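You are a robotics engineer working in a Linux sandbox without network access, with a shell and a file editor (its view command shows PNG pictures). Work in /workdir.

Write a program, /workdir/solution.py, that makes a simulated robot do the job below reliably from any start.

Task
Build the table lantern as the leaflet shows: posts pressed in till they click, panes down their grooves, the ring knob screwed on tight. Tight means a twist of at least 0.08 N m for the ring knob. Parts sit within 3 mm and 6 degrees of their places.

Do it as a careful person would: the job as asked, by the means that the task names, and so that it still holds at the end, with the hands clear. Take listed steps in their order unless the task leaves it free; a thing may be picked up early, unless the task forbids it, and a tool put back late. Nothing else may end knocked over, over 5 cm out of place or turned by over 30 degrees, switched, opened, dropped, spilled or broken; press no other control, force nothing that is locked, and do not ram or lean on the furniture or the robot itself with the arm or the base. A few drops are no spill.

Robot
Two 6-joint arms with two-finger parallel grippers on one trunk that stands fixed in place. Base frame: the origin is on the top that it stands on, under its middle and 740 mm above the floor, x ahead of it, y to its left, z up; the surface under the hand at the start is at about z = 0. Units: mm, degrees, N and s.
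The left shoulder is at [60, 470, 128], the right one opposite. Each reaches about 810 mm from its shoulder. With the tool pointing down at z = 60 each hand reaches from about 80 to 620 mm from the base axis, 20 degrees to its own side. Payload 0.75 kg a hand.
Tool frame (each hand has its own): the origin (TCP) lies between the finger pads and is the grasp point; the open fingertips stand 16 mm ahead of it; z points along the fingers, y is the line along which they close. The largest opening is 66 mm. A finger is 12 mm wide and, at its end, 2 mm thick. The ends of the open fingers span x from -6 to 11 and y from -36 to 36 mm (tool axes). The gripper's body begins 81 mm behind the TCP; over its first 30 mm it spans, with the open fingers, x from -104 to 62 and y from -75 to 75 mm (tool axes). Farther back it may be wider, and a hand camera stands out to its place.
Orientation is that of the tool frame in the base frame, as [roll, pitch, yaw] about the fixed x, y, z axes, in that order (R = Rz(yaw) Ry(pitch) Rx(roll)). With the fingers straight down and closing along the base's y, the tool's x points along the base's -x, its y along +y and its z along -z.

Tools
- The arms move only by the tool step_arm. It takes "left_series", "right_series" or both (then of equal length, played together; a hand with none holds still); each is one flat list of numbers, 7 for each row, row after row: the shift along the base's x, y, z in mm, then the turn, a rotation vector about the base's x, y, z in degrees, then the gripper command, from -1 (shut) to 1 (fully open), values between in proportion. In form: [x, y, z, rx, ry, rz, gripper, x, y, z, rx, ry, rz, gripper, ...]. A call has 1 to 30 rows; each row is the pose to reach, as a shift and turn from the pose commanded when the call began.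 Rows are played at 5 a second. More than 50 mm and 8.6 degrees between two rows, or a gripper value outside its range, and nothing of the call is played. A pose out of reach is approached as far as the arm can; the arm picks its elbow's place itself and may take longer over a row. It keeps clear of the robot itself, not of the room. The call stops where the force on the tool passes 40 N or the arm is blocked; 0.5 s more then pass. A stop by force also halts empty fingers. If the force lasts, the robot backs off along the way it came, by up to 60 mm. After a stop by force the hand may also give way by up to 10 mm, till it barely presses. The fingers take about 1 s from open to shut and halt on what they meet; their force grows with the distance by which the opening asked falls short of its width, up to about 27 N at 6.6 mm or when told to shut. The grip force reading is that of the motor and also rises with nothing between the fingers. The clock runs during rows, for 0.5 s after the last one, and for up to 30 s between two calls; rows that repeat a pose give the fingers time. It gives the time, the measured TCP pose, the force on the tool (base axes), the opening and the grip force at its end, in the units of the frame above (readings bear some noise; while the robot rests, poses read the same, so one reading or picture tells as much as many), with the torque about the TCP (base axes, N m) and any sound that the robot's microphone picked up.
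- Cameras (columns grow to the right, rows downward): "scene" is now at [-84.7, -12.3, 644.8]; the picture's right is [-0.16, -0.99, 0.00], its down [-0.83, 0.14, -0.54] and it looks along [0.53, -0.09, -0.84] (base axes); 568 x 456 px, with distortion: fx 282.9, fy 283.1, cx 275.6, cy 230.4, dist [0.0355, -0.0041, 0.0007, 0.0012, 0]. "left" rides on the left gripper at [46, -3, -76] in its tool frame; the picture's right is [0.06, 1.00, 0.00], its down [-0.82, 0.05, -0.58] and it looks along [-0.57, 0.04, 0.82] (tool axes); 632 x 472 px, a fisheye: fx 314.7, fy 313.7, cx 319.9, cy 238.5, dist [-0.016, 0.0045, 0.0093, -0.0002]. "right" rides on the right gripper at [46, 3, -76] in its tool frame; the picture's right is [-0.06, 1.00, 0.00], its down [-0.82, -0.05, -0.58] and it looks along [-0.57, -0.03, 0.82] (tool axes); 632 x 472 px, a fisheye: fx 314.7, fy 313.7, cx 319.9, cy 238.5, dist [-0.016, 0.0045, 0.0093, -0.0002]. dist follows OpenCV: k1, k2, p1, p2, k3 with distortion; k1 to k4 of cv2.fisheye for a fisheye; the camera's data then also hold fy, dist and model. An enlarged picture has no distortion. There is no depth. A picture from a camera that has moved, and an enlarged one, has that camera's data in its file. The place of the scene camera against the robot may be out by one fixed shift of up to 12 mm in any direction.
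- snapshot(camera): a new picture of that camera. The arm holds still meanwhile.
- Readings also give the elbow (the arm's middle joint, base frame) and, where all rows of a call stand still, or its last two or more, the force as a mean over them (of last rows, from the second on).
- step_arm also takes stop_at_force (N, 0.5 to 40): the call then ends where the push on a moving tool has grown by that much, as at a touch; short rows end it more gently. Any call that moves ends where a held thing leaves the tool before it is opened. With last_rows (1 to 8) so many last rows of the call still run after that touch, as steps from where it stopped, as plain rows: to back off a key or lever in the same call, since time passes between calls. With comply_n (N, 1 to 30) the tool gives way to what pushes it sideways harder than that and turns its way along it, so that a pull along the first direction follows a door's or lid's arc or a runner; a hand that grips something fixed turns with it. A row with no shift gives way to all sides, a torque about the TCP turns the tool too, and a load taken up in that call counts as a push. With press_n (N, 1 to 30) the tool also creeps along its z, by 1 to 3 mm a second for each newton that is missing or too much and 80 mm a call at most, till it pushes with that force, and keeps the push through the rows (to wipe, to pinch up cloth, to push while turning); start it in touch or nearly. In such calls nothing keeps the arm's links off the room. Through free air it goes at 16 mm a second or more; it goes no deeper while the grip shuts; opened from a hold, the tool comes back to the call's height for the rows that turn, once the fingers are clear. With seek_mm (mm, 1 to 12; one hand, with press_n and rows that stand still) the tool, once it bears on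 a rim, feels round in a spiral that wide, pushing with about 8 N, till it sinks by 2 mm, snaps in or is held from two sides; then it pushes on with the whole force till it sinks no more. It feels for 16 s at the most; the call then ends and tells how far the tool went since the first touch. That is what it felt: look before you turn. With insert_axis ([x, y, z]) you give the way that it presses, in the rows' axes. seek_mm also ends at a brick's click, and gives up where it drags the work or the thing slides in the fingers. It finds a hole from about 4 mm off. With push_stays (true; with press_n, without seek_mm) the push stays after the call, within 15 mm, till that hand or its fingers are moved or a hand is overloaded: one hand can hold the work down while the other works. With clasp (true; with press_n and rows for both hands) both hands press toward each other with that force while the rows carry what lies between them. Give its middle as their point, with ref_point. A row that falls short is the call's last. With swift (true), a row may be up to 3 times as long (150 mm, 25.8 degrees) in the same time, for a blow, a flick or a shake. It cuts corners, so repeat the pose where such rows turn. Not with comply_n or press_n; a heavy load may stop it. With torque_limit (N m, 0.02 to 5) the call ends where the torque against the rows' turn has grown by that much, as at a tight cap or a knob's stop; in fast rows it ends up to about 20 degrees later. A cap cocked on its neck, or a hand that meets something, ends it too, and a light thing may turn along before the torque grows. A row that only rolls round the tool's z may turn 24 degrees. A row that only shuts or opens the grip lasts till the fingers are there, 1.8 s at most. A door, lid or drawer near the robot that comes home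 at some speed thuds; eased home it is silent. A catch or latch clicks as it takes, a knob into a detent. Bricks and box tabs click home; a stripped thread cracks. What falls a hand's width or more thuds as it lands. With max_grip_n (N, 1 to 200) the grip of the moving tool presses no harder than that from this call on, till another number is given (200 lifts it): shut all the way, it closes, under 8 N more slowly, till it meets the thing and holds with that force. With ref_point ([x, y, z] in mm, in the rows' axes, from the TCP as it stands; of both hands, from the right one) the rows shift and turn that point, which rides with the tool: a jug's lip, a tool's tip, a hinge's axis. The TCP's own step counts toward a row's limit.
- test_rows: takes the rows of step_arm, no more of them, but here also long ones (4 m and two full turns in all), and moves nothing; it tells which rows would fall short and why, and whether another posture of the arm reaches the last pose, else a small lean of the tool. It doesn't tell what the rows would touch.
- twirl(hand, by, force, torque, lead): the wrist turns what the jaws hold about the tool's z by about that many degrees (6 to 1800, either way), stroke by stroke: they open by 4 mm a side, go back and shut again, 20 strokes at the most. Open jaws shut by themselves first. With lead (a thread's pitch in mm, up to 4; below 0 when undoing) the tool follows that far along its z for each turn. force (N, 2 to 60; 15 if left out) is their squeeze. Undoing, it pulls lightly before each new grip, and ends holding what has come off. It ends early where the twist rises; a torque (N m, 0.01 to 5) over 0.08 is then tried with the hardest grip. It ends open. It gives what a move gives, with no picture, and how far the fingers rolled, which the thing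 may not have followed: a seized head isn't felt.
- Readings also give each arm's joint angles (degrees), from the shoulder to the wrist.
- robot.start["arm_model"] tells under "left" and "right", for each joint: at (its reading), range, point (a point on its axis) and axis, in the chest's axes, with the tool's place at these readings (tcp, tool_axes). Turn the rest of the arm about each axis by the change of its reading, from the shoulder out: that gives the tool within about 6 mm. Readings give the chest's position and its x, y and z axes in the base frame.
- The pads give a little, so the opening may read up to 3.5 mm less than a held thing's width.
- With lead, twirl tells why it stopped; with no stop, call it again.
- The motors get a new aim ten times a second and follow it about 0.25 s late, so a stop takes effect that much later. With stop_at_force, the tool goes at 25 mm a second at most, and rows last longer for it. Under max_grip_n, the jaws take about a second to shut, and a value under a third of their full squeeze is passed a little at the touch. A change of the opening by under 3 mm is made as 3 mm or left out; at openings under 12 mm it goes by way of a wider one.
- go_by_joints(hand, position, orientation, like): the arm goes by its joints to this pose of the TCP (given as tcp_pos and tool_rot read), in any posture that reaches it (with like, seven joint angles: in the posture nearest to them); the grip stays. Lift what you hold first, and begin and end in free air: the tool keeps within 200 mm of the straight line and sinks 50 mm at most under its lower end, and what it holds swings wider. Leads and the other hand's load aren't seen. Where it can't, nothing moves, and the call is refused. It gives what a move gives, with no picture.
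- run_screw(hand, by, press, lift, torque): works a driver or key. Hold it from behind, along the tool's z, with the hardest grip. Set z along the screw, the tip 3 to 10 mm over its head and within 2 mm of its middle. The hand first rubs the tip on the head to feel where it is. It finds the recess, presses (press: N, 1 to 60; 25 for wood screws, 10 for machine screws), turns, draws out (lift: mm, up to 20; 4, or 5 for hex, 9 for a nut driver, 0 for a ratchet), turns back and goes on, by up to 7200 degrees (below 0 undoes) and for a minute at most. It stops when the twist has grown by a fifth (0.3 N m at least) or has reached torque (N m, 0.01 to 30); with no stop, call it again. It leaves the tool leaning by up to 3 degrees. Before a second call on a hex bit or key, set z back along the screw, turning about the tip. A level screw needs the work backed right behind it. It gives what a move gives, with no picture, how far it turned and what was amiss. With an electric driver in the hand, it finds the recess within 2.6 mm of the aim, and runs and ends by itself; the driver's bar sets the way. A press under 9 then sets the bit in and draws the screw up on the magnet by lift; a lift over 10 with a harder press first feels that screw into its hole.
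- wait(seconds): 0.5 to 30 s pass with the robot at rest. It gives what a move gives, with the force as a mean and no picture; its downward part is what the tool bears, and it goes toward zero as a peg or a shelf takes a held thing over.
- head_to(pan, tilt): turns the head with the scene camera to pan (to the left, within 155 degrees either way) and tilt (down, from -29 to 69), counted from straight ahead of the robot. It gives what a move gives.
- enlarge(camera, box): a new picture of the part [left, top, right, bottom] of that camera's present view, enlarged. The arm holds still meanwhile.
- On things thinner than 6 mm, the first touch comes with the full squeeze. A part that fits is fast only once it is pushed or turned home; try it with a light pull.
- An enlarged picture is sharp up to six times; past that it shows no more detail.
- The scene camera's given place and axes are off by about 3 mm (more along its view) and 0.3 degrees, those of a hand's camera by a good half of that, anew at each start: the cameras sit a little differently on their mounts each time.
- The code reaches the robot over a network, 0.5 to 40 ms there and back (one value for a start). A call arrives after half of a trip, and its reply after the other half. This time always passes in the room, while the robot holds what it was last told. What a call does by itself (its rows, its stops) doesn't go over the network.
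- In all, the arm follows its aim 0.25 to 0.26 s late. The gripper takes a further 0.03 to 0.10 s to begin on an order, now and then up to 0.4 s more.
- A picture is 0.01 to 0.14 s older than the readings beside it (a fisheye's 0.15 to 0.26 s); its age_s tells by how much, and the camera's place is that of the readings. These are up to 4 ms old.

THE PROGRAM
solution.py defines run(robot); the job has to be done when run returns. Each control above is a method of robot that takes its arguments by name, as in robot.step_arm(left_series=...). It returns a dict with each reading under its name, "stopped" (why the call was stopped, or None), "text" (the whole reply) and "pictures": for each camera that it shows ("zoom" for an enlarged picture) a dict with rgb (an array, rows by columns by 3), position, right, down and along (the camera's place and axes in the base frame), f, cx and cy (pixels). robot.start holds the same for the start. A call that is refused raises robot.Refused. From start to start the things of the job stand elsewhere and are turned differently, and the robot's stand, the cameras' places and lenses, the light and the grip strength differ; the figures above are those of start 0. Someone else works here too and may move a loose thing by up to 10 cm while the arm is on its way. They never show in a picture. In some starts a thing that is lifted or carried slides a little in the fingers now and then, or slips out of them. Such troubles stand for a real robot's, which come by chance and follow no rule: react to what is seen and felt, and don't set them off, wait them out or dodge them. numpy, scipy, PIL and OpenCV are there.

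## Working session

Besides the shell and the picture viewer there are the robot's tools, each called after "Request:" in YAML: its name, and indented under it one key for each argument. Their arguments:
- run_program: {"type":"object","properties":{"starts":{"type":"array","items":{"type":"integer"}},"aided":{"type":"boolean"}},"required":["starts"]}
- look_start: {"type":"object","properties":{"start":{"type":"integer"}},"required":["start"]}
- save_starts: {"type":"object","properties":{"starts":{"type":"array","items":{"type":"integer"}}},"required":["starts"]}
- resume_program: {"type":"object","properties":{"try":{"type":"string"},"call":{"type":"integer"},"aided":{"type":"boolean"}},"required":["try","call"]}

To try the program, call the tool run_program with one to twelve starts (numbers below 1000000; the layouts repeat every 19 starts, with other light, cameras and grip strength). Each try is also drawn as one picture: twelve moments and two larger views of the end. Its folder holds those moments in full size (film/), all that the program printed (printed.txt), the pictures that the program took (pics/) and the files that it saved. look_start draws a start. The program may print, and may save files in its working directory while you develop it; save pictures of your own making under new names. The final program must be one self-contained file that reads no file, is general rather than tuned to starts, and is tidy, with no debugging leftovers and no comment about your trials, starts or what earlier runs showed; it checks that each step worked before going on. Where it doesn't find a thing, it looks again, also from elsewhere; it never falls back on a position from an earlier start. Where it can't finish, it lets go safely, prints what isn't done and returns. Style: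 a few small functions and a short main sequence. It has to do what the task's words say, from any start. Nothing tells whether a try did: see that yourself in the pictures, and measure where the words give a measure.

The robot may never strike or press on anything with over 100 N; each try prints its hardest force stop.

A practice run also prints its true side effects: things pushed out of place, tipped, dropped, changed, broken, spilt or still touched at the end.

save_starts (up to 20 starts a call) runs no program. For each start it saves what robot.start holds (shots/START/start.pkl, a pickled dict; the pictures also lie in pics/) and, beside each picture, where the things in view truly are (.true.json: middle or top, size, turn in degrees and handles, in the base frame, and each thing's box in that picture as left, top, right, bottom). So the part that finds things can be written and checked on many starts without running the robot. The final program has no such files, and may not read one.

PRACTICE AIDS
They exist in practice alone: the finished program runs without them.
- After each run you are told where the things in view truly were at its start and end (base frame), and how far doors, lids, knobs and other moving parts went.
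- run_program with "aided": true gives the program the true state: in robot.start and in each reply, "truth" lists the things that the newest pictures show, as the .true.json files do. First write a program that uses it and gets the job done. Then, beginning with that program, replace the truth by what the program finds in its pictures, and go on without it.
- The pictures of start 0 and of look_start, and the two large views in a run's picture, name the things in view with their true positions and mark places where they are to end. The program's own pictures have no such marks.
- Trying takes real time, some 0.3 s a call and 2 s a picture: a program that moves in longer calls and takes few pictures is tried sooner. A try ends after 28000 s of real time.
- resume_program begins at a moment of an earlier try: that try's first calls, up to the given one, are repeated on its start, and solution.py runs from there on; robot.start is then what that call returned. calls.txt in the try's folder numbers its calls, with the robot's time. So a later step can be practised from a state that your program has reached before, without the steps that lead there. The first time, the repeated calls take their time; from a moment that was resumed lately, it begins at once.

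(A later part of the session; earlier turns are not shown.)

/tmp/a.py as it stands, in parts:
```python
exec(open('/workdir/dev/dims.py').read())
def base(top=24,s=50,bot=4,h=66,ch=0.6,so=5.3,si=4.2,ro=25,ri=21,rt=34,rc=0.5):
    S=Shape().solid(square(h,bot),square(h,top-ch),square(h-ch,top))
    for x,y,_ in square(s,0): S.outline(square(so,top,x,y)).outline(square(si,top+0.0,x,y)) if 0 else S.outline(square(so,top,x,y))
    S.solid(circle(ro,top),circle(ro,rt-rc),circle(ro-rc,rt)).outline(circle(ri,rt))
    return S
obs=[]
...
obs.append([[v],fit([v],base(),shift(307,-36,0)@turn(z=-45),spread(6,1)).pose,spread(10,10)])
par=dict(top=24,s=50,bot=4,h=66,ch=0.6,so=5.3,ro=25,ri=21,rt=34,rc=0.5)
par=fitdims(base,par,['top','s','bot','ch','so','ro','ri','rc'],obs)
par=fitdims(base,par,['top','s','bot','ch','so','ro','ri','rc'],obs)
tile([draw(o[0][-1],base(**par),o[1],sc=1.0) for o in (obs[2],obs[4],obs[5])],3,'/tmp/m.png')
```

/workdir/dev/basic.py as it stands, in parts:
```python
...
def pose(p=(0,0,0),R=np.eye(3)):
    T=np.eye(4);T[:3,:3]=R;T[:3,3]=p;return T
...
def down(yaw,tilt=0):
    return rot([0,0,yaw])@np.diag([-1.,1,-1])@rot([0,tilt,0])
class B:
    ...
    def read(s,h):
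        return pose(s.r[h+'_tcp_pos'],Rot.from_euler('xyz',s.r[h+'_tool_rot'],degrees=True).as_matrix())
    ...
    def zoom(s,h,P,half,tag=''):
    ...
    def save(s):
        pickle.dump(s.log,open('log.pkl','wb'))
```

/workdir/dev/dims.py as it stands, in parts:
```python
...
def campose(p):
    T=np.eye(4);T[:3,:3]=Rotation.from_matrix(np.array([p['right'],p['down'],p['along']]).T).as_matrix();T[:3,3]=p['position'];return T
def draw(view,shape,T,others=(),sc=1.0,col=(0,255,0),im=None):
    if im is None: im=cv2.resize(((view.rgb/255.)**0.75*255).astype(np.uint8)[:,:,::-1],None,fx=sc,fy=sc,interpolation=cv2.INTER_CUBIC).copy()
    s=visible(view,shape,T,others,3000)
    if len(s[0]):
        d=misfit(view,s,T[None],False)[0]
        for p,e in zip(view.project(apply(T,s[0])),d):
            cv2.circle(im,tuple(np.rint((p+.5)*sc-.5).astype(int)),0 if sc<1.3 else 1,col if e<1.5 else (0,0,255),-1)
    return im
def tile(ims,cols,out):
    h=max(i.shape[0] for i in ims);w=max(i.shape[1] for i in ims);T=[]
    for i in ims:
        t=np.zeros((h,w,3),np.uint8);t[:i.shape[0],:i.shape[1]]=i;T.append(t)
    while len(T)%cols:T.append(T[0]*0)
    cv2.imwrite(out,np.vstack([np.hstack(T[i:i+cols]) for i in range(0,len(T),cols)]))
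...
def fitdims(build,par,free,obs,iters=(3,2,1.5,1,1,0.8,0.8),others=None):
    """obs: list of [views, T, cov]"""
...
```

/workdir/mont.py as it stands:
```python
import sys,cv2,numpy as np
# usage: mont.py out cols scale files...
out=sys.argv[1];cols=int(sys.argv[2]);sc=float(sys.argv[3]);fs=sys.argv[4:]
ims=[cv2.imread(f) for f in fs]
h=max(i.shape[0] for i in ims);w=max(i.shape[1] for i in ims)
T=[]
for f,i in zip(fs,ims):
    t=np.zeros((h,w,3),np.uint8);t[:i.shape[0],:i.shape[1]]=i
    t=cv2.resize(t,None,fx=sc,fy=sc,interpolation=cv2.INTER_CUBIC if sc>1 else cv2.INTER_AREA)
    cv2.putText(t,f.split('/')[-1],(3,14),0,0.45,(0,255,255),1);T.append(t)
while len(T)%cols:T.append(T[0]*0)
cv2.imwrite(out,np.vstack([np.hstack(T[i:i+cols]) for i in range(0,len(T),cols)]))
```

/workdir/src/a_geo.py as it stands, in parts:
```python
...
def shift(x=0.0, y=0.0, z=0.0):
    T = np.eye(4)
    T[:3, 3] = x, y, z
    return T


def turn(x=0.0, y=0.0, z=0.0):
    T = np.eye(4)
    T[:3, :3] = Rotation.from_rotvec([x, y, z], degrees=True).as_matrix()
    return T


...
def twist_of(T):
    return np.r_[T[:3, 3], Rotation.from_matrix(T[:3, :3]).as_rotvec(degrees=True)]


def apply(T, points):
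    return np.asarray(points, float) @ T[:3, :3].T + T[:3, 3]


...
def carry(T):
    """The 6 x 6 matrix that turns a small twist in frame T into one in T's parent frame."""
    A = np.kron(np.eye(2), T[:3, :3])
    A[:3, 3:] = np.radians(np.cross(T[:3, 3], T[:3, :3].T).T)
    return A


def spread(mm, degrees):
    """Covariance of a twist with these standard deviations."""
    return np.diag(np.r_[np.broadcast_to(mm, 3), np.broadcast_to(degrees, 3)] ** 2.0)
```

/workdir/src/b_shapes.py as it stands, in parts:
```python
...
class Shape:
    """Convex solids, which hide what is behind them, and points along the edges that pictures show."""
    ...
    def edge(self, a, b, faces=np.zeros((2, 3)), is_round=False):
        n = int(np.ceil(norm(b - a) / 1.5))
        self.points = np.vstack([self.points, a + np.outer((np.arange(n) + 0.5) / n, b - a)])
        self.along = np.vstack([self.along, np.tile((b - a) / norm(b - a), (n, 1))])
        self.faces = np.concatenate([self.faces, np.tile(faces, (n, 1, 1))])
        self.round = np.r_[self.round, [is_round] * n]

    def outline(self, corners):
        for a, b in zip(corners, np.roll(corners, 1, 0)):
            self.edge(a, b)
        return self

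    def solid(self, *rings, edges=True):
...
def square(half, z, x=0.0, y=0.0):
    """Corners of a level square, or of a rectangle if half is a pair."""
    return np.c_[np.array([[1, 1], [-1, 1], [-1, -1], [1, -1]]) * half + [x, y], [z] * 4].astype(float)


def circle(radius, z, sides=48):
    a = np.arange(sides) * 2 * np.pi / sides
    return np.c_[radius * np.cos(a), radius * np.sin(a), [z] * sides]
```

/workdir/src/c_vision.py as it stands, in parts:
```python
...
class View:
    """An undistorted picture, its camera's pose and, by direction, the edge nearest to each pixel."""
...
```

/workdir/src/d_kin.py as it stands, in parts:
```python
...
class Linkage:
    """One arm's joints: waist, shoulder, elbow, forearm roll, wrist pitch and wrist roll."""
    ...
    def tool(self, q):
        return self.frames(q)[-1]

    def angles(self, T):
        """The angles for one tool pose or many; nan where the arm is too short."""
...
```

View /tmp/m.png

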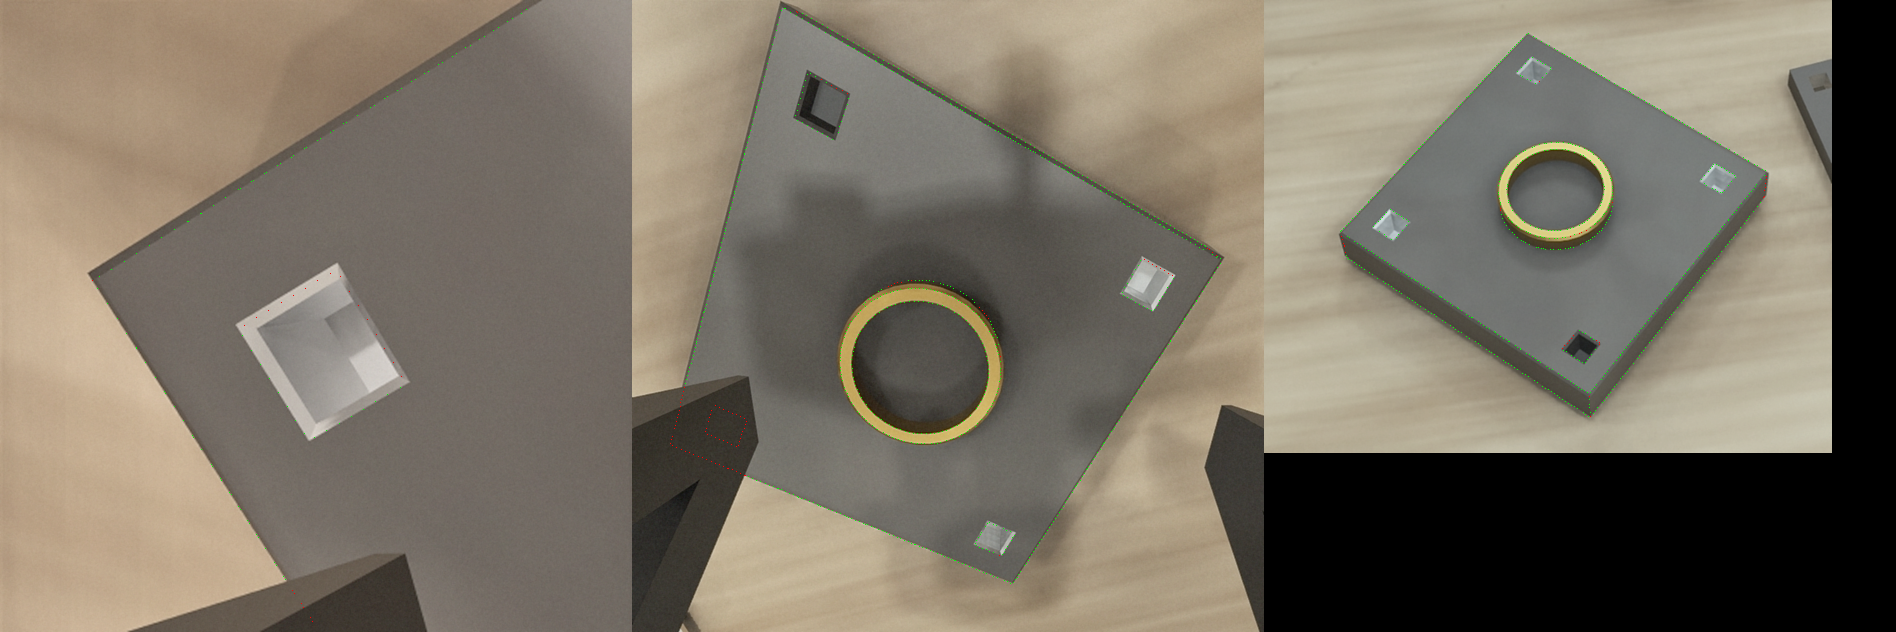

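```bash
cd /workdir; python3 - <<'E'
s=open('/tmp/a.py').read()
s=s.replace(s[s.index('def base'):s.index('obs=[]')],'''def base(top=24,s=50,bot=4,h=66,ch=1,cz=1,so=5.5,si=4.3,sz=1.2,ro=24.2,ri=20.7,rt=34,rc=0.5):
    S=Shape().solid(square(h,bot),square(h,top-cz),square(h-ch,top));S.solids=[]
    S.solid(square(h,bot),square(h,top-1.6),edges=False)
    for x,y,_ in square(s,0): S.outline(square(so,top,x,y)).outline(square(si,top-sz,x,y))
    S.solid(circle(ro,top),circle(ro,rt-rc),circle(ro-rc,rt)).outline(circle(ri,rt))
    return S
''')
s=s.replace("par=dict(top=24,s=50,bot=4,h=66,ch=0.6,so=5.3,ro=25,ri=21,rt=34,rc=0.5)","par=dict(top=24,s=50,bot=4,h=66,ch=1,cz=1,so=5.5,si=4.3,sz=1.2,ro=24.2,ri=20.7,rt=34,rc=0.5)")
s=s.replace("['top','s','bot','ch','so','ro','ri','rc']","['top','s','bot','ch','cz','so','si','sz','ro','ri','rc']")
s=s.replace("tile([draw(o[0][-1],base(**par),o[1],sc=1.0) for o in (obs[2],obs[4],obs[5])],3,'/tmp/m.png')","tile([draw(o[0][-1],base(**par),o[1],sc=1.0) for o in (obs[2],obs[4])],2,'/tmp/m.png')")
open('/tmp/a.py','w').write(s)
E
python3 /tmp/a.py
```

```text
[ 1.3  -0.87 -1.69 -0.12 -0.28 -0.55]
[ 1.65  0.22 -1.76 -0.01 -0.46 -0.5 ]
[ 1.77  0.24 -1.77 -0.   -0.52 -0.53]
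[ 2.77 -1.15 -0.86  0.18  0.04  0.42]
[  2.55 -10.72  -0.98   0.16  -1.37  -0.01]
{'top': '24.11+-0.06', 's': '50.01+-0.02', 'bot': '4.60+-0.14', 'ch': '0.99+-0.02', 'cz': '1.01+-0.05', 'so': '5.77+-0.01', 'si': '4.78+-0.02', 'sz': '1.24+-0.07', 'ro': '24.00+-0.03', 'ri': '20.56+-0.02', 'rc': '-0.07+-0.03'} [0.89 0.87 0.84 0.89 0.86 0.82 0.83]
{'top': '24.10+-0.06', 's': '50.01+-0.02', 'bot': '4.61+-0.14', 'ch': '0.99+-0.02', 'cz': '1.01+-0.05', 'so': '5.78+-0.01', 'si': '4.78+-0.02', 'sz': '1.23+-0.06', 'ro': '24.00+-0.03', 'ri': '20.56+-0.02', 'rc': '-0.07+-0.04'} [0.89 0.87 0.84 0.89 0.86 0.82 0.83]
```

```bash
cd /workdir; cat > src/b2_parts.py <<'E'

def base_shape():
    S = Shape().solid(square(66, 4.5), square(66, 23), square(65, 24))
    S.solids = []
    S.solid(square(66, 4.5), square(66, 22.4), edges=False).solid(circle(24, 24), circle(24, 34)).outline(circle(20.6, 34))
    for x, y, _ in square(50, 0):
        S.outline(square(5.77, 24, x, y)).outline(square(4.77, 22.9, x, y))
    return S
E
cat >> dev/dims.py <<'E'
for f in ('b2_parts','d_kin'): exec(open(f'/workdir/src/{f}.py').read())
def readpose(r,h):
    R=shift(*r[h+'_tcp_pos']);R[:3,:3]=Rotation.from_euler('xyz',r[h+'_tool_rot'],degrees=True).as_matrix();return R
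def linkage(h): return Linkage(pickle.load(open('/workdir/shots/0/start.pkl','rb'))['arm_model'][h],np.array([0,0,128.]))
E
cat > /tmp/a.py <<'E'
exec(open('/workdir/dev/dims.py').read())
L=pickle.load(open(f'/workdir/runs/006_start1/log.pkl','rb'))
K=linkage('left');S=base_shape();T=shift(218,14,0)@turn(z=-43)
M=inv(readpose(L[0]['r'],'left'))@campose(L[0]['pic'])
out=[]
for l in L:
    v=View(l['pic'],campose(l['pic']));A=carry(inv(T)@v.pose)
    f=fit([v],S,T,A@spread(4,1)@A.T,tries=300)
    true=T@inv(f.pose)@v.pose@inv(M)
    out.append((K.angles(l['cmd']),K.angles(v.pose@inv(M)),K.angles(true),f.score,true[:3,3],(v.pose@inv(M))[:3,3],np.array(l['r']['left_joint angles'])[K.USED]*K.signs))
pickle.dump(out,open('/tmp/o.pkl','wb'))
E
python3 /tmp/a.py; python3 -c "import matplotlib" ; cat > /tmp/b.py <<'E'
import pickle,numpy as np,cv2
o=pickle.load(open('/tmp/o.pkl','rb'))
c,r,t,s,pt,pr,jr=(np.array(x) for x in zip(*o))
def plot(series,lim,H=150,W=1500):
    im=np.full((H,W,3),255,np.uint8)
    for y in np.arange(-int(lim*2),int(lim*2)+1)/2 if lim<3 else range(-int(lim),int(lim)+1): cv2.line(im,(0,int(H/2-y/lim*H/2)),(W,int(H/2-y/lim*H/2)),(225,225,225) if y else (150,150,150))
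    for y,col in zip(series,[(0,0,0),(255,0,0),(0,0,255),(0,160,0)]):
        cv2.polylines(im,[np.c_[np.linspace(5,W-5,len(y)),H/2-y/lim*H/2].astype(np.int32)],False,col,1,cv2.LINE_AA)
    cv2.line(im,(0,0),(W,0),(0,0,0));return im
ims=[plot([c[:,j]-c[0,j],r[:,j]-c[0,j],t[:,j]-c[0,j]-np.mean(t[:,j]-r[:,j])],[1,1.6,2,2,2,2.5][j]) for j in range(6)]
d=pt-pr;ims.append(plot((d-d.mean(0)).T,3.0))
cv2.imwrite('/tmp/m.png',np.vstack(ims));print((t-r).mean(0),d.mean(0),s.min(),s.mean(),(r-jr).std(0))
E
python3 /tmp/b.py
```

```text
[ 0.80755998 -0.02170655  0.16233974 -1.02014762  0.74384594  1.87161645] [ 1.77778947  3.93276028 -0.62094667] 0.8007495909301383 0.82039011626199 [0.03114255 0.03423214 0.04392104 0.03049692 0.03964595 0.03763439]Traceback (most recent call last):
  File "<string>", line 1, in <module>
    import matplotlib
ModuleNotFoundError: No module named 'matplotlib'
```

View /tmp/m.png

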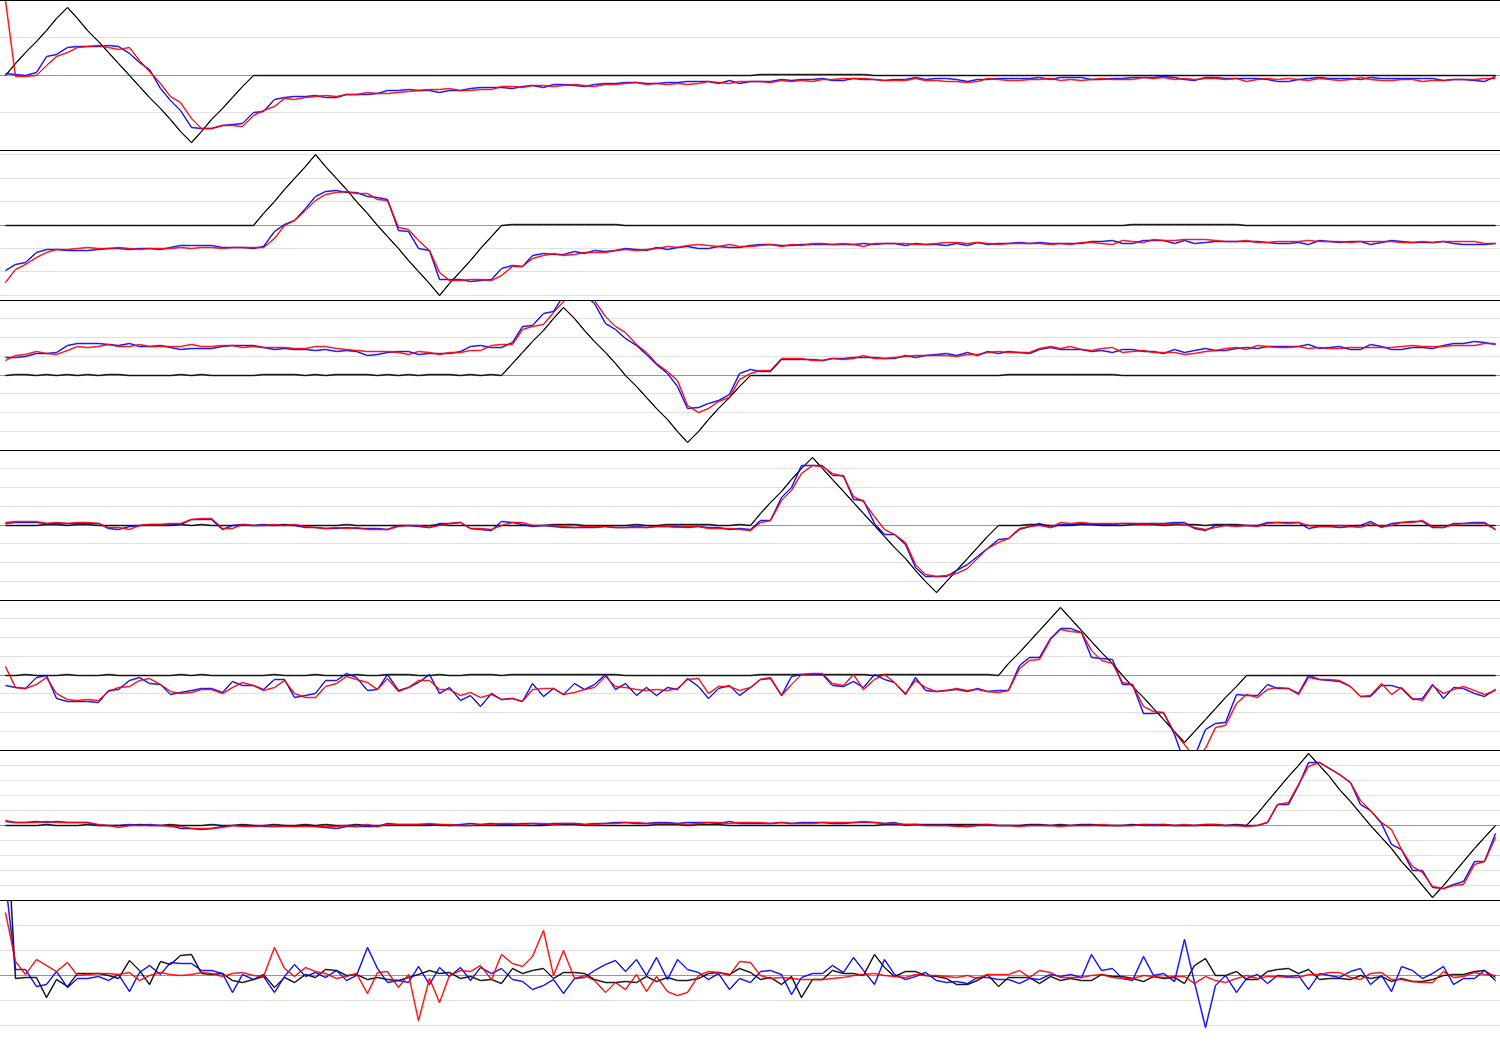

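```bash
cd /workdir; cat >> dev/basic.py <<'E'
for f in ('a_geo','d_kin'): exec(open(f'/workdir/src/{f}.py').read())
np.set_printoptions(precision=2,suppress=True,linewidth=170)
def _goq(b,h,q,g=None,hold=3,**k):
    if g is not None: b.g[h]=g
    K=b.K[h];q0=K.angles(b.cmd[h]);n=int(np.ceil(max(np.abs(q-q0).max()/4,np.abs(q-q0).sum()/8,np.abs(q-q0)[:3].sum()/4.5)+1e-6))
    for c in range(0,n+hold,28):
        rows=[];C=b.cmd[h]
        for i in range(c+1,min(n+hold,c+28)+1):
            T=K.tool(q0+(q-q0)*min(1,i/n))
            rows+=list(T[:3,3]-C[:3,3])+list(twist_of(T@inv(C))[3:])+[b.g[h]]
        b.r=b.robot.step_arm(**{h+'_series':[float(x) for x in rows]},**k);b.cmd[h]=T
        if b.r['stopped'] or 'short' in b.r['text']: print('!!',b.r['stopped'],[l for l in b.r['text'].split('\n') if 'short' in l])
B.goq=_goq
def mk(robot):
    b=B(robot);b.K={h:Linkage(robot.start['arm_model'][h],np.array([0,0,128.])) for h in b.g};return b
def goT(b,h,T,**k):
    q=b.K[h].angles(T)
    if np.isnan(q).any() or (q<b.K[h].low).any() or (q>b.K[h].high-1).any(): print('unreachable',q);return False
    b.goq(h,q,**k);return True
E
cat > solution.py <<'E'
import sys; sys.path.insert(0,'/workdir/dev')
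from basic import *
def run(robot):
    b=mk(robot);K=b.K
    h='left'
    goT(b,'right',pose([300,-420,280],down(0)))
    goT(b,h,pose([188,34,200],down(-20)),hold=0)
    c=robot.start['pictures'][h];M=inv(pose(robot.start[h+'_tcp_pos'],Rot.from_euler('xyz',robot.start[h+'_tool_rot'],degrees=True).as_matrix()))@pose(c['position'],np.array([c['right'],c['down'],c['along']]).T)
    qc=K[h].angles(b.cmd[h]);out=[]
    def rec(tag): out.append((tag,b.r['clock'],K[h].angles(b.read(h))-qc))
    rec('go')
    for i in range(16): b.r=robot.wait(seconds=0.5);rec('w')
    for i in range(12): b.goq(h,qc,hold=0);rec('s')
    for i in range(4): b.goq(h,qc,hold=10);rec('S')
    for i in range(4): b.r=robot.wait(seconds=2);rec('W')
    for o in out: print(o[0],o[1],o[2])
    def view(h,P,dist,yaw,tilt,halves,tag):
        R=down(yaw,tilt)
        cam=np.array([46,0,-76.]);dr=np.array([-np.sin(np.radians(20)),0,np.cos(np.radians(20))])
        p=np.array(P)-R@(cam+dr*dist)
        hi=b.cmd[h].copy();hi[2,3]=max(hi[2,3],200);goT(b,h,hi,hold=0)
        goT(b,h,pose([p[0],p[1],max(p[2],200)],R),hold=0)
        if goT(b,h,pose(p,R),hold=5):
            for half in halves: b.zoom(h,P,half,tag)
    view('left',[127,279,135],130,-23,0,[20],'post')
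    view('left',[127,279,135],130,-60,-25,[20],'post')
    view('left',[107,233,90],200,-80,-25,[80],'post')
    view('left',[107,233,90],200,-50,15,[120],'post')
    view('left',[301,183,70],200,30,-20,[90],'pane')
    view('left',[301,183,70],220,-10,0,[120],'pane')
    view('left',[320,331,70],220,-60,-25,[90],'pane')
    goT(b,'left',pose([300,420,280],down(0)))
    view('right',[253,-183,40],220,20,10,[85],'roof')
    view('right',[253,-183,40],220,60,-30,[85,30],'roof')
    view('right',[245,-374,10],220,0,10,[85],'frame')
    view('right',[245,-374,10],220,20,-20,[85],'frame')
    view('right',[422,-267,40],200,30,-20,[50],'candle')
    view('right',[107,-148,10],150,60,0,[30],'knob')
    view('right',[107,-148,10],150,130,0,[30],'knob')
    goT(b,'right',pose([150,-200,280],down(60)))
    goT(b,'right',pose([330,-480,280],down(0)))
    for P,hf,t in (([253,-183,40],90,'roof'),([245,-374,10],90,'frame'),([136,302,60],140,'post'),([310,255,60],150,'pane'),([107,-148,10],40,'knob')):
        b.zoom('scene',P,hf,t)
    b.save()
E
```

```text
(no output)
```

Request:
run_program:
  starts: [1]

```text
start 1: the program ran to its end; ended at 171 s after 105 calls; force stops 0; side effects: none; picture: runs/007_start1/film.png
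truly, at the start (base frame, mm): cast lantern base middle [218.0, 14.0, 17.0], turned -43.0 degrees; snowflake pane middle [320.0, 331.0, 64.0], turned -7.0 degrees; snowflake pane middle [314.0, 282.0, 64.0], turned -7.0 degrees; snowflake pane middle [307.0, 232.0, 64.0], turned -7.0 degrees; snowflake pane middle [301.0, 183.0, 64.0], turned -7.0 degrees; beeswax candle middle [422.0, -267.0, 35.0], turned 101.0 degrees; top frame middle [245.0, -374.0, 6.0], turned 4.0 degrees; lantern roof middle [253.0, -183.0, 38.0], turned -93.0 degrees; corner post middle [165.0, 371.0, 76.0], turned -113.0 degrees; corner post middle [146.0, 325.0, 76.0], turned -113.0 degrees; corner post middle [127.0, 279.0, 76.0], turned -113.0 degrees; corner post middle [107.0, 233.0, 76.0], turned -113.0 degrees; ring knob middle [107.0, -148.0, 8.0], turned 148.0 degrees; pane board middle [310.0, 255.0, 13.0], turned -97.0 degrees; lantern leaflet middle [520.0, 34.0, 133.0], turned -86.0 degrees; post board middle [136.0, 302.0, 11.0], turned -113.0 degrees
truly, at the end (base frame, mm): cast lantern base middle [218.0, 14.0, 17.0], turned -43.0 degrees; snowflake pane middle [320.0, 331.0, 64.0], turned -7.0 degrees; snowflake pane middle [314.0, 282.0, 64.0], turned -7.0 degrees; snowflake pane middle [307.0, 232.0, 64.0], turned -7.0 degrees; snowflake pane middle [301.0, 183.0, 64.0], turned -7.0 degrees; beeswax candle middle [422.0, -267.0, 35.0], turned 101.0 degrees; top frame middle [245.0, -374.0, 6.0], turned 4.0 degrees; lantern roof middle [253.0, -183.0, 38.0], turned -93.0 degrees; corner post middle [165.0, 371.0, 76.0], turned -113.0 degrees; corner post middle [146.0, 325.0, 76.0], turned -113.0 degrees; corner post middle [127.0, 279.0, 76.0], turned -113.0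 degrees; corner post middle [107.0, 233.0, 76.0], turned -113.0 degrees; ring knob middle [107.0, -148.0, 8.0], turned 148.0 degrees; pane board middle [310.0, 255.0, 13.0], turned -97.0 degrees; post board middle [136.0, 302.0, 11.0], turned -113.0 degrees
go 9.4 [ 0.17 -0.74  0.88 -0.1   0.05  0.37]
w 10.5 [ 0.15 -0.8   0.94 -0.08 -0.08  0.35]
w 11.5 [ 0.15 -0.78  0.91 -0.08 -0.07  0.35]
w 12.5 [ 0.15 -0.76  0.86 -0.08 -0.04  0.35]
w 13.6 [ 0.14 -0.74  0.83 -0.08 -0.03  0.34]
w 14.6 [ 0.14 -0.72  0.78 -0.08  0.    0.34]
w 15.6 [ 0.14 -0.69  0.74 -0.08  0.01  0.33]
w 16.6 [ 0.13 -0.67  0.71 -0.08  0.02  0.33]
w 17.7 [ 0.13 -0.65  0.68 -0.08  0.03  0.33]
w 18.7 [ 0.13 -0.65  0.68 -0.08  0.03  0.33]
w 19.7 [ 0.13 -0.63  0.65 -0.08  0.04  0.32]
w 20.8 [ 0.12 -0.61  0.62 -0.08  0.05  0.32]
w 21.8 [ 0.12 -0.61  0.62 -0.08  0.05  0.32]
w 22.8 [ 0.11 -0.6   0.57 -0.08  0.08  0.3 ]
w 23.9 [ 0.1  -0.57  0.54 -0.08  0.09  0.2 ]
w 24.9 [ 0.1  -0.58  0.56 -0.08  0.07  0.2 ]
w 25.9 [ 0.1  -0.55  0.53 -0.08  0.08  0.2 ]
s 26.7 [ 0.1  -0.55  0.53 -0.08  0.08  0.2 ]
s 27.4 [ 0.1  -0.55  0.53 -0.08  0.08  0.2 ]
s 28.1 [ 0.1  -0.53  0.5  -0.08  0.09  0.19]
s 28.9 [ 0.1  -0.53  0.5  -0.08  0.09  0.19]
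s 29.6 [ 0.1  -0.53  0.5  -0.08  0.09  0.19]
s 30.4 [ 0.1  -0.53  0.52 -0.08  0.07  0.19]
s 31.1 [ 0.09 -0.51  0.49 -0.08  0.08  0.19]
s 31.8 [ 0.09 -0.51  0.49 -0.08  0.08  0.19]
s 32.6 [ 0.09 -0.51  0.49 -0.08  0.08  0.19]
s 33.3 [ 0.09 -0.51  0.49 -0.08  0.08  0.19]
s 34.0 [ 0.09 -0.49  0.46 -0.08  0.09  0.19]
s 34.8 [ 0.09 -0.49  0.48 -0.08  0.08  0.19]
S 37.5 [ 0.09 -0.49  0.5  -0.08  0.06  0.19]
S 40.3 [ 0.09 -0.49  0.52 -0.08  0.04  0.19]
S 43.0 [ 0.08 -0.47  0.5  -0.08  0.03  0.18]
S 45.8 [ 0.08 -0.47  0.5  -0.08  0.03  0.18]
W 48.3 [ 0.08 -0.45  0.49 -0.08  0.02  0.18]
W 50.8 [ 0.08 -0.45  0.51 -0.08 -0.    0.18]
W 53.4 [ 0.08 -0.45  0.51 -0.08 -0.    0.18]
W 55.9 [ 0.08 -0.43  0.5  -0.08 -0.01  0.18]
!! None ["left hand out of reach, approached as far as the arm can: row 10 (row 10: the arm would meet the robot's body; short by 2.0 mm and 4.0 degrees)"]
!! None ["left hand out of reach, approached as far as the arm can: row 1 (row 1: the arm would meet the robot's body; short by 9.0 mm and 0.0 degrees)"]
!! None ["right hand out of reach, approached as far as the arm can: row 14 (row 14: the arm would meet the robot's body; short by 6.0 mm and 1.0 degrees)"]
!! None ["right hand out of reach, approached as far as the arm can: row 2 (row 2: the arm would meet the robot's body; short by 13.0 mm and 0.0 degrees)"]
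!! None ["right hand out of reach, approached as far as the arm can: row 1 (row 1: the arm would meet the robot's body; short by 18.0 mm and 0.0 degrees)"]
```

```bash
cd /workdir; d=$(ls -d runs/* | tail -1); echo $d; head -22 $d/printed.txt; python3 mont.py /tmp/m.png 4 0.72 $(ls $d/pics/*zoom.png | head -12)
```

```text
runs/007_start1
go 9.4 [ 0.17 -0.74  0.88 -0.1   0.05  0.37]
w 10.5 [ 0.15 -0.8   0.94 -0.08 -0.08  0.35]
w 11.5 [ 0.15 -0.78  0.91 -0.08 -0.07  0.35]
w 12.5 [ 0.15 -0.76  0.86 -0.08 -0.04  0.35]
w 13.6 [ 0.14 -0.74  0.83 -0.08 -0.03  0.34]
w 14.6 [ 0.14 -0.72  0.78 -0.08  0.    0.34]
w 15.6 [ 0.14 -0.69  0.74 -0.08  0.01  0.33]
w 16.6 [ 0.13 -0.67  0.71 -0.08  0.02  0.33]
w 17.7 [ 0.13 -0.65  0.68 -0.08  0.03  0.33]
w 18.7 [ 0.13 -0.65  0.68 -0.08  0.03  0.33]
w 19.7 [ 0.13 -0.63  0.65 -0.08  0.04  0.32]
w 20.8 [ 0.12 -0.61  0.62 -0.08  0.05  0.32]
w 21.8 [ 0.12 -0.61  0.62 -0.08  0.05  0.32]
w 22.8 [ 0.11 -0.6   0.57 -0.08  0.08  0.3 ]
w 23.9 [ 0.1  -0.57  0.54 -0.08  0.09  0.2 ]
w 24.9 [ 0.1  -0.58  0.56 -0.08  0.07  0.2 ]
w 25.9 [ 0.1  -0.55  0.53 -0.08  0.08  0.2 ]
s 26.7 [ 0.1  -0.55  0.53 -0.08  0.08  0.2 ]
s 27.4 [ 0.1  -0.55  0.53 -0.08  0.08  0.2 ]
s 28.1 [ 0.1  -0.53  0.5  -0.08  0.09  0.19]
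s 28.9 [ 0.1  -0.53  0.5  -0.08  0.09  0.19]
s 29.6 [ 0.1  -0.53  0.5  -0.08  0.09  0.19]
```

View /tmp/m.png

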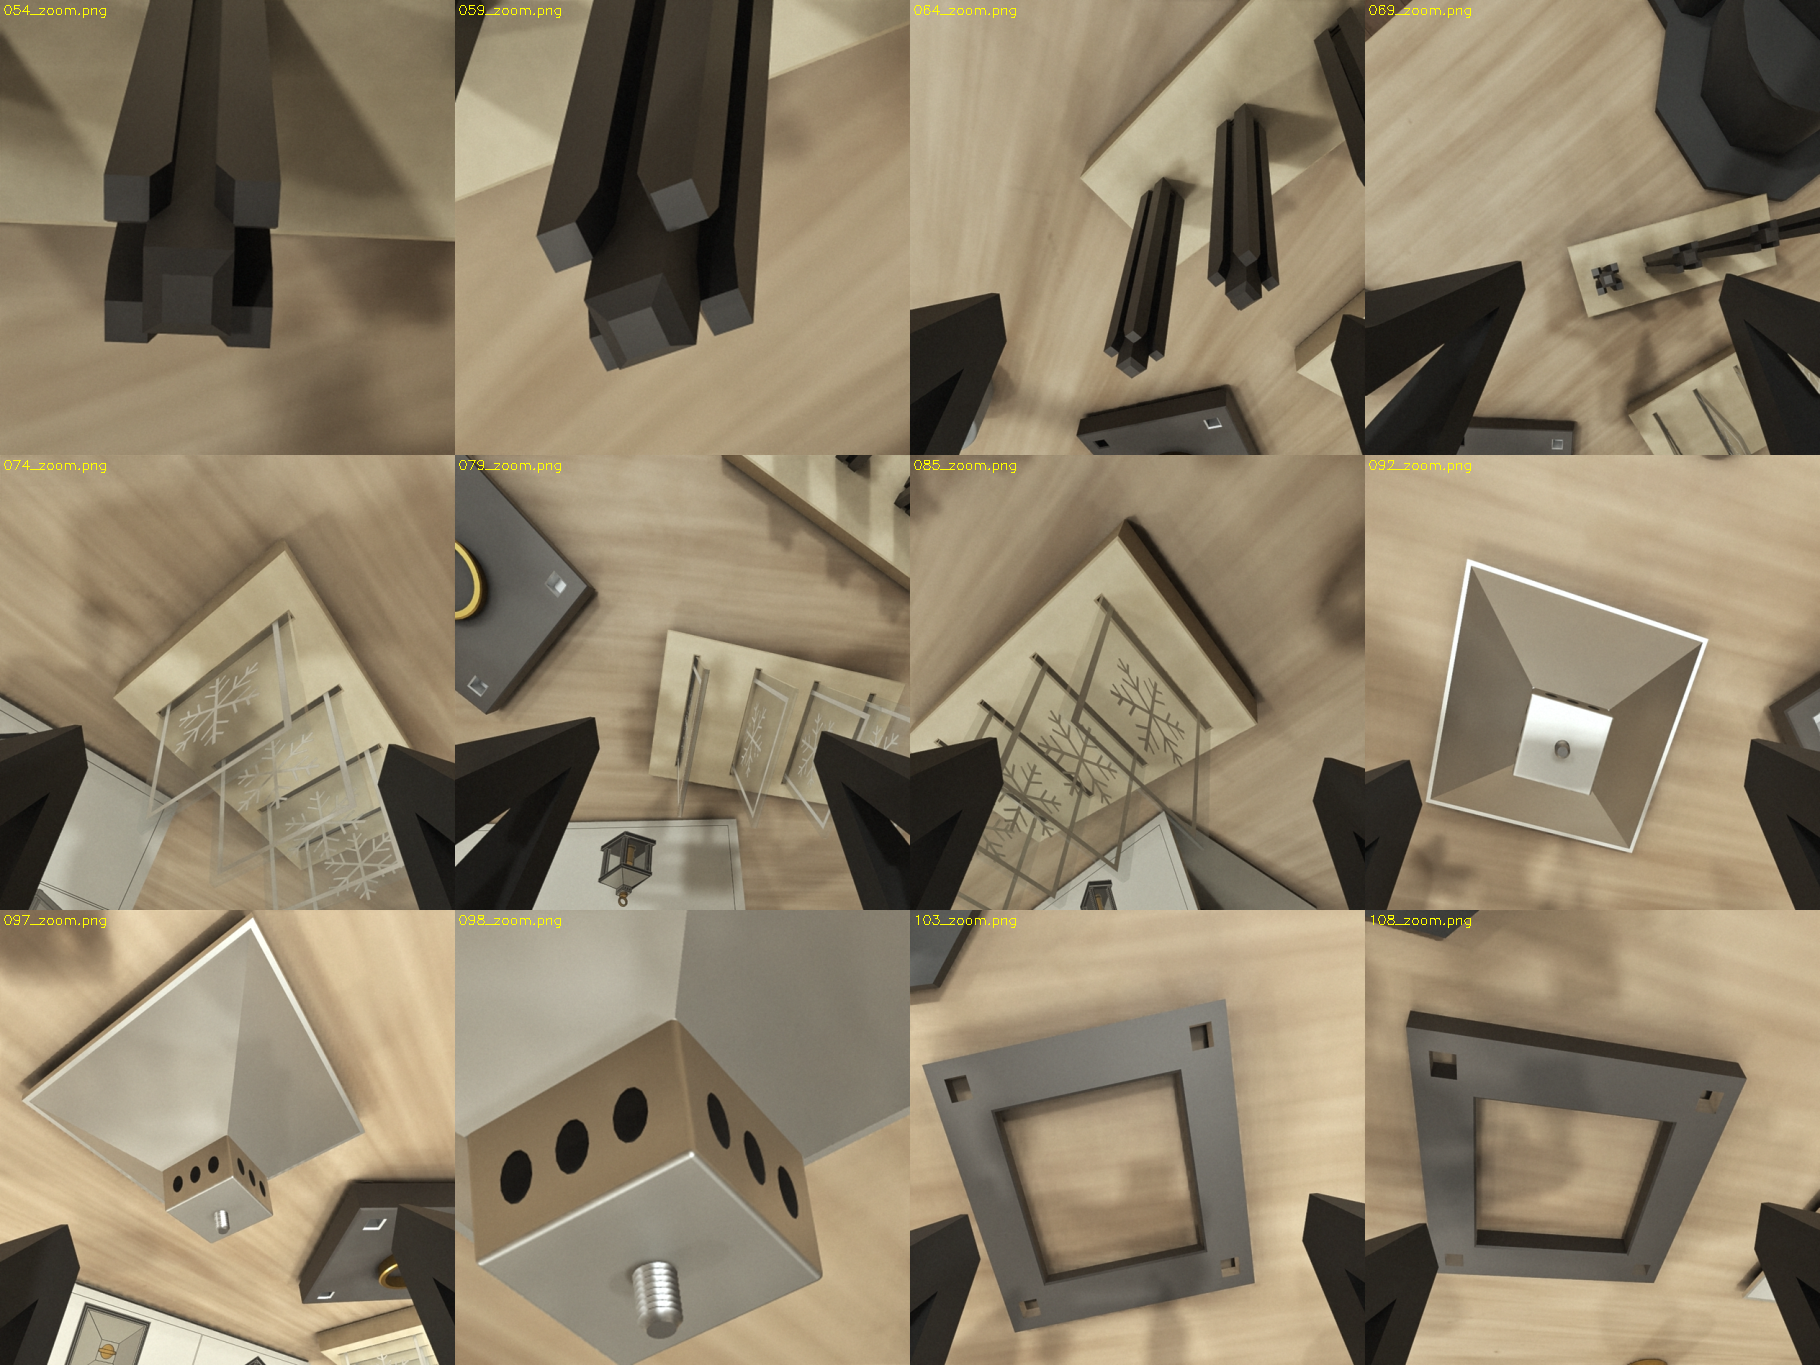

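```bash
cd /workdir; cat > /tmp/a.py <<'E'
exec(open('/workdir/dev/dims.py').read())
L7=pickle.load(open('/workdir/runs/007_start1/log.pkl','rb'));L5=pickle.load(open('/workdir/runs/005_start0/log.pkl','rb'))
def V(l): return View(l['pic'],campose(l['pic']))
def ob(ls,S,T,cov=None,cam=spread(6,2)):
    vs=[V(l) for l in ls];A=carry(inv(T)@vs[0].pose)
    f=fit(vs,S,T,A@cam@A.T+(spread(1,1) if cov is None else cov),tries=6000);print(ls[0]['tag'],ls[0]['h'],round(f.score,2),twist_of(inv(T)@f.pose));return [vs,f.pose,spread(10,10)]
def frame(h=61,i=39,t=12,s=50,o=4.75):
    S=Shape()
    for a in (0,90,180,270): S.add(Shape().solid(square([h,(h-i)/2],0,0,(h+i)/2),square([h,(h-i)/2],t,0,(h+i)/2),edges=False),turn(z=a))
    for z in (0,t): S.outline(square(h,z)).outline(square(i,z))
    for k in (h,i):
        for a,b in zip(square(k,0),square(k,t)): S.edge(a,b)
    for x,y,_ in square(s,0): S.outline(square(o,t,x,y))
    return S
def roof(h=58,z0=6,z1=9,p=56,z2=45,c=17,z3=65,r=3,top=75,c2=17):
    return Shape().solid(square(h,z0),square(h,z1)).solid(square(p,z1),square(c2,z2)).solid(square(c,z2),square(c,z3)).solid(circle(r,z3,24),circle(r,top-.7,24))
def candle(r=20,h=70): return Shape().solid(circle(r,0),circle(r,h))
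def knob(r=11.5,h=10,r2=6,h2=15,R=15,t=3,c=28,b=4.2):
    S=Shape().solid(circle(r,0),circle(r,h),circle(r2,h2)).outline(circle(b,0,24))
    tube=circle(t,0,16)+[R,0,0];ring=lambda a:apply(shift(z=c)@turn(x=90)@turn(z=a)@turn(x=90),tube)
    for a in range(0,360,15):
        A,B=ring(a),ring(a+15);P=Shape().solid(A,B);mid=B.mean(0)-A.mean(0)
        k=P.round|(np.abs(P.along@mid)>0.9*norm(mid));k&=np.abs(P.along@mid)>0.9*norm(mid)
        P.points,P.along,P.faces,P.round=P.points[k],P.along[k],P.faces[k],P.round[k]|True
        S.add(P)
    return S
ims=[]
tag=lambda L,t:[l for l in L if l['tag']==t]
import inspect
D=lambda f:{k:v.default for k,v in inspect.signature(f).parameters.items()}
def do(build,obs,free,show):
    par=fitdims(build,D(build),free,obs,iters=(6,4,4,3,3,2,1.5,1,1,0.8,0.8))
    for o in show: ims.append(draw(obs[o][0][-1],build(**par),obs[o][1],sc=0.75))
    return par
if __name__=='__main__':
    T=shift(245,-374)@turn(z=4);obs=[ob([l],frame(),T) for l in tag(L7,'frame')]+[ob([l],frame(),shift(317,-221)@turn(z=-82)) for l in tag(L5,'frame')[1:]]
    do(frame,obs,['i','t','s','o'],[1])
    T=shift(253,-183)@turn(z=-93);r=tag(L7,'roof');obs=[ob(x,roof(),T) for x in (r[:1],r[1:2],r[3:])];obs[1][0].append(V(r[2]));obs+=[ob([l],roof(),shift(259,-427)@turn(z=37)) for l in tag(L5,'roof')[1:]]
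    do(roof,obs,['z0','z1','p','z2','c','z3','r','c2'],[0,1,2]);print([o[1][2,3] for o in obs])
    obs=[ob([l],candle(),shift(422,-267)) for l in tag(L7,'candle')]
    do(candle,obs,['h'],[0])
    kp=lambda x,y,yaw:shift(x,y,8)@turn(z=yaw)@turn(x=105)@shift(z=-23)
    obs=[ob([l],knob(),kp(462,-111,93)) for l in tag(L5,'knob')]+[ob([l],knob(),kp(107,-148,148)) for l in tag(L7,'knob')]
    do(knob,obs,['h','r2','h2','R','t','c','b','r'],[1,2,6])
    tile(ims,4,'/tmp/m.png')
E
cp /tmp/a.py dev/dims2.py; time python3 /tmp/a.py
```

```text
frame right 0.78 [  2.79 -16.1    2.23  -3.61  -0.59   3.38]
frame right 0.76 [  6.59 -13.48   3.38  -3.85  -1.58   2.25]
frame scene 0.81 [ 3.48  4.33  1.33 -0.28 -0.03  0.41]
frame right 0.77 [-1.41 -1.5  -0.47 -0.41 -0.09 -0.79]
frame scene 0.85 [ 3.6   1.24 -2.79  0.27  0.06  0.2 ]
{'i': '39.82+-0.02', 't': '12.70+-0.06', 's': '50.03+-0.02', 'o': '4.43+-0.02'} [0.79 0.76 0.84 0.81 0.82]
roof right 0.88 [12.1  12.14  3.63  2.54 -2.37  2.66]
roof right 0.76 [ 8.43  5.35 -3.32  2.36 -3.09  2.98]
roof scene 0.84 [-3.55  4.13  1.39  0.37 -0.32  0.01]
roof right 0.83 [-2.27  3.07  1.09  0.24  0.45 -1.1 ]
roof scene 0.77 [-1.39 -3.41 -0.72  0.09 -0.21 -0.01]
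{'z0': '8.07+-0.10', 'z1': '11.07+-0.08', 'p': '55.87+-0.02', 'z2': '45.05+-0.07', 'c': '16.68+-0.01', 'z3': '65.62+-0.07', 'r': '2.89+-0.03', 'c2': '16.97+-0.02'} [0.94 0.85 0.52 0.93 0.92 0.9 ]
[np.float64(1.9408881842298995), np.float64(-2.610568202056963), np.float64(1.1576962442490608), np.float64(-0.1300704028542171), np.float64(-1.6332427163559549)]
candle right 0.92 [ 1.75 -8.59 -1.6  -3.57 -1.62  1.05]
{'h': '69.29+-0.21'} [0.94]
knob right 0.48 [-0.38  0.84 -4.16  1.62 -0.77  0.3 ]
knob right 0.46 [-2.76 -0.66  0.91  1.76 -0.7   0.34]
knob right 0.4 [-1.47  0.34  0.95  1.05 -0.46 -0.47]
knob right 0.62 [-4.71 -0.83 -4.35  2.08 -0.34  1.65]
knob right 0.42 [-17.91   1.11   1.75   1.03   1.05  -3.5 ]
knob right 0.43 [-7.08 -2.74  0.14 -0.71  2.42 -2.98]
knob scene 0.52 [ 0.33  1.75  5.05  0.97 -0.1   0.29]
{'h': '9.07+-0.10', 'r2': '6.11+-0.14', 'h2': '14.44+-0.18', 'R': '14.92+-0.17', 't': '2.94+-0.03', 'c': '27.98+-0.32', 'b': '4.42+-0.05', 'r': '12.04+-0.14'} [0.68 0.59 0.61 0.81 0.66 0.49 0.62]
real	0m30.251s
user	0m30.976s
sys	0m1.012s
```

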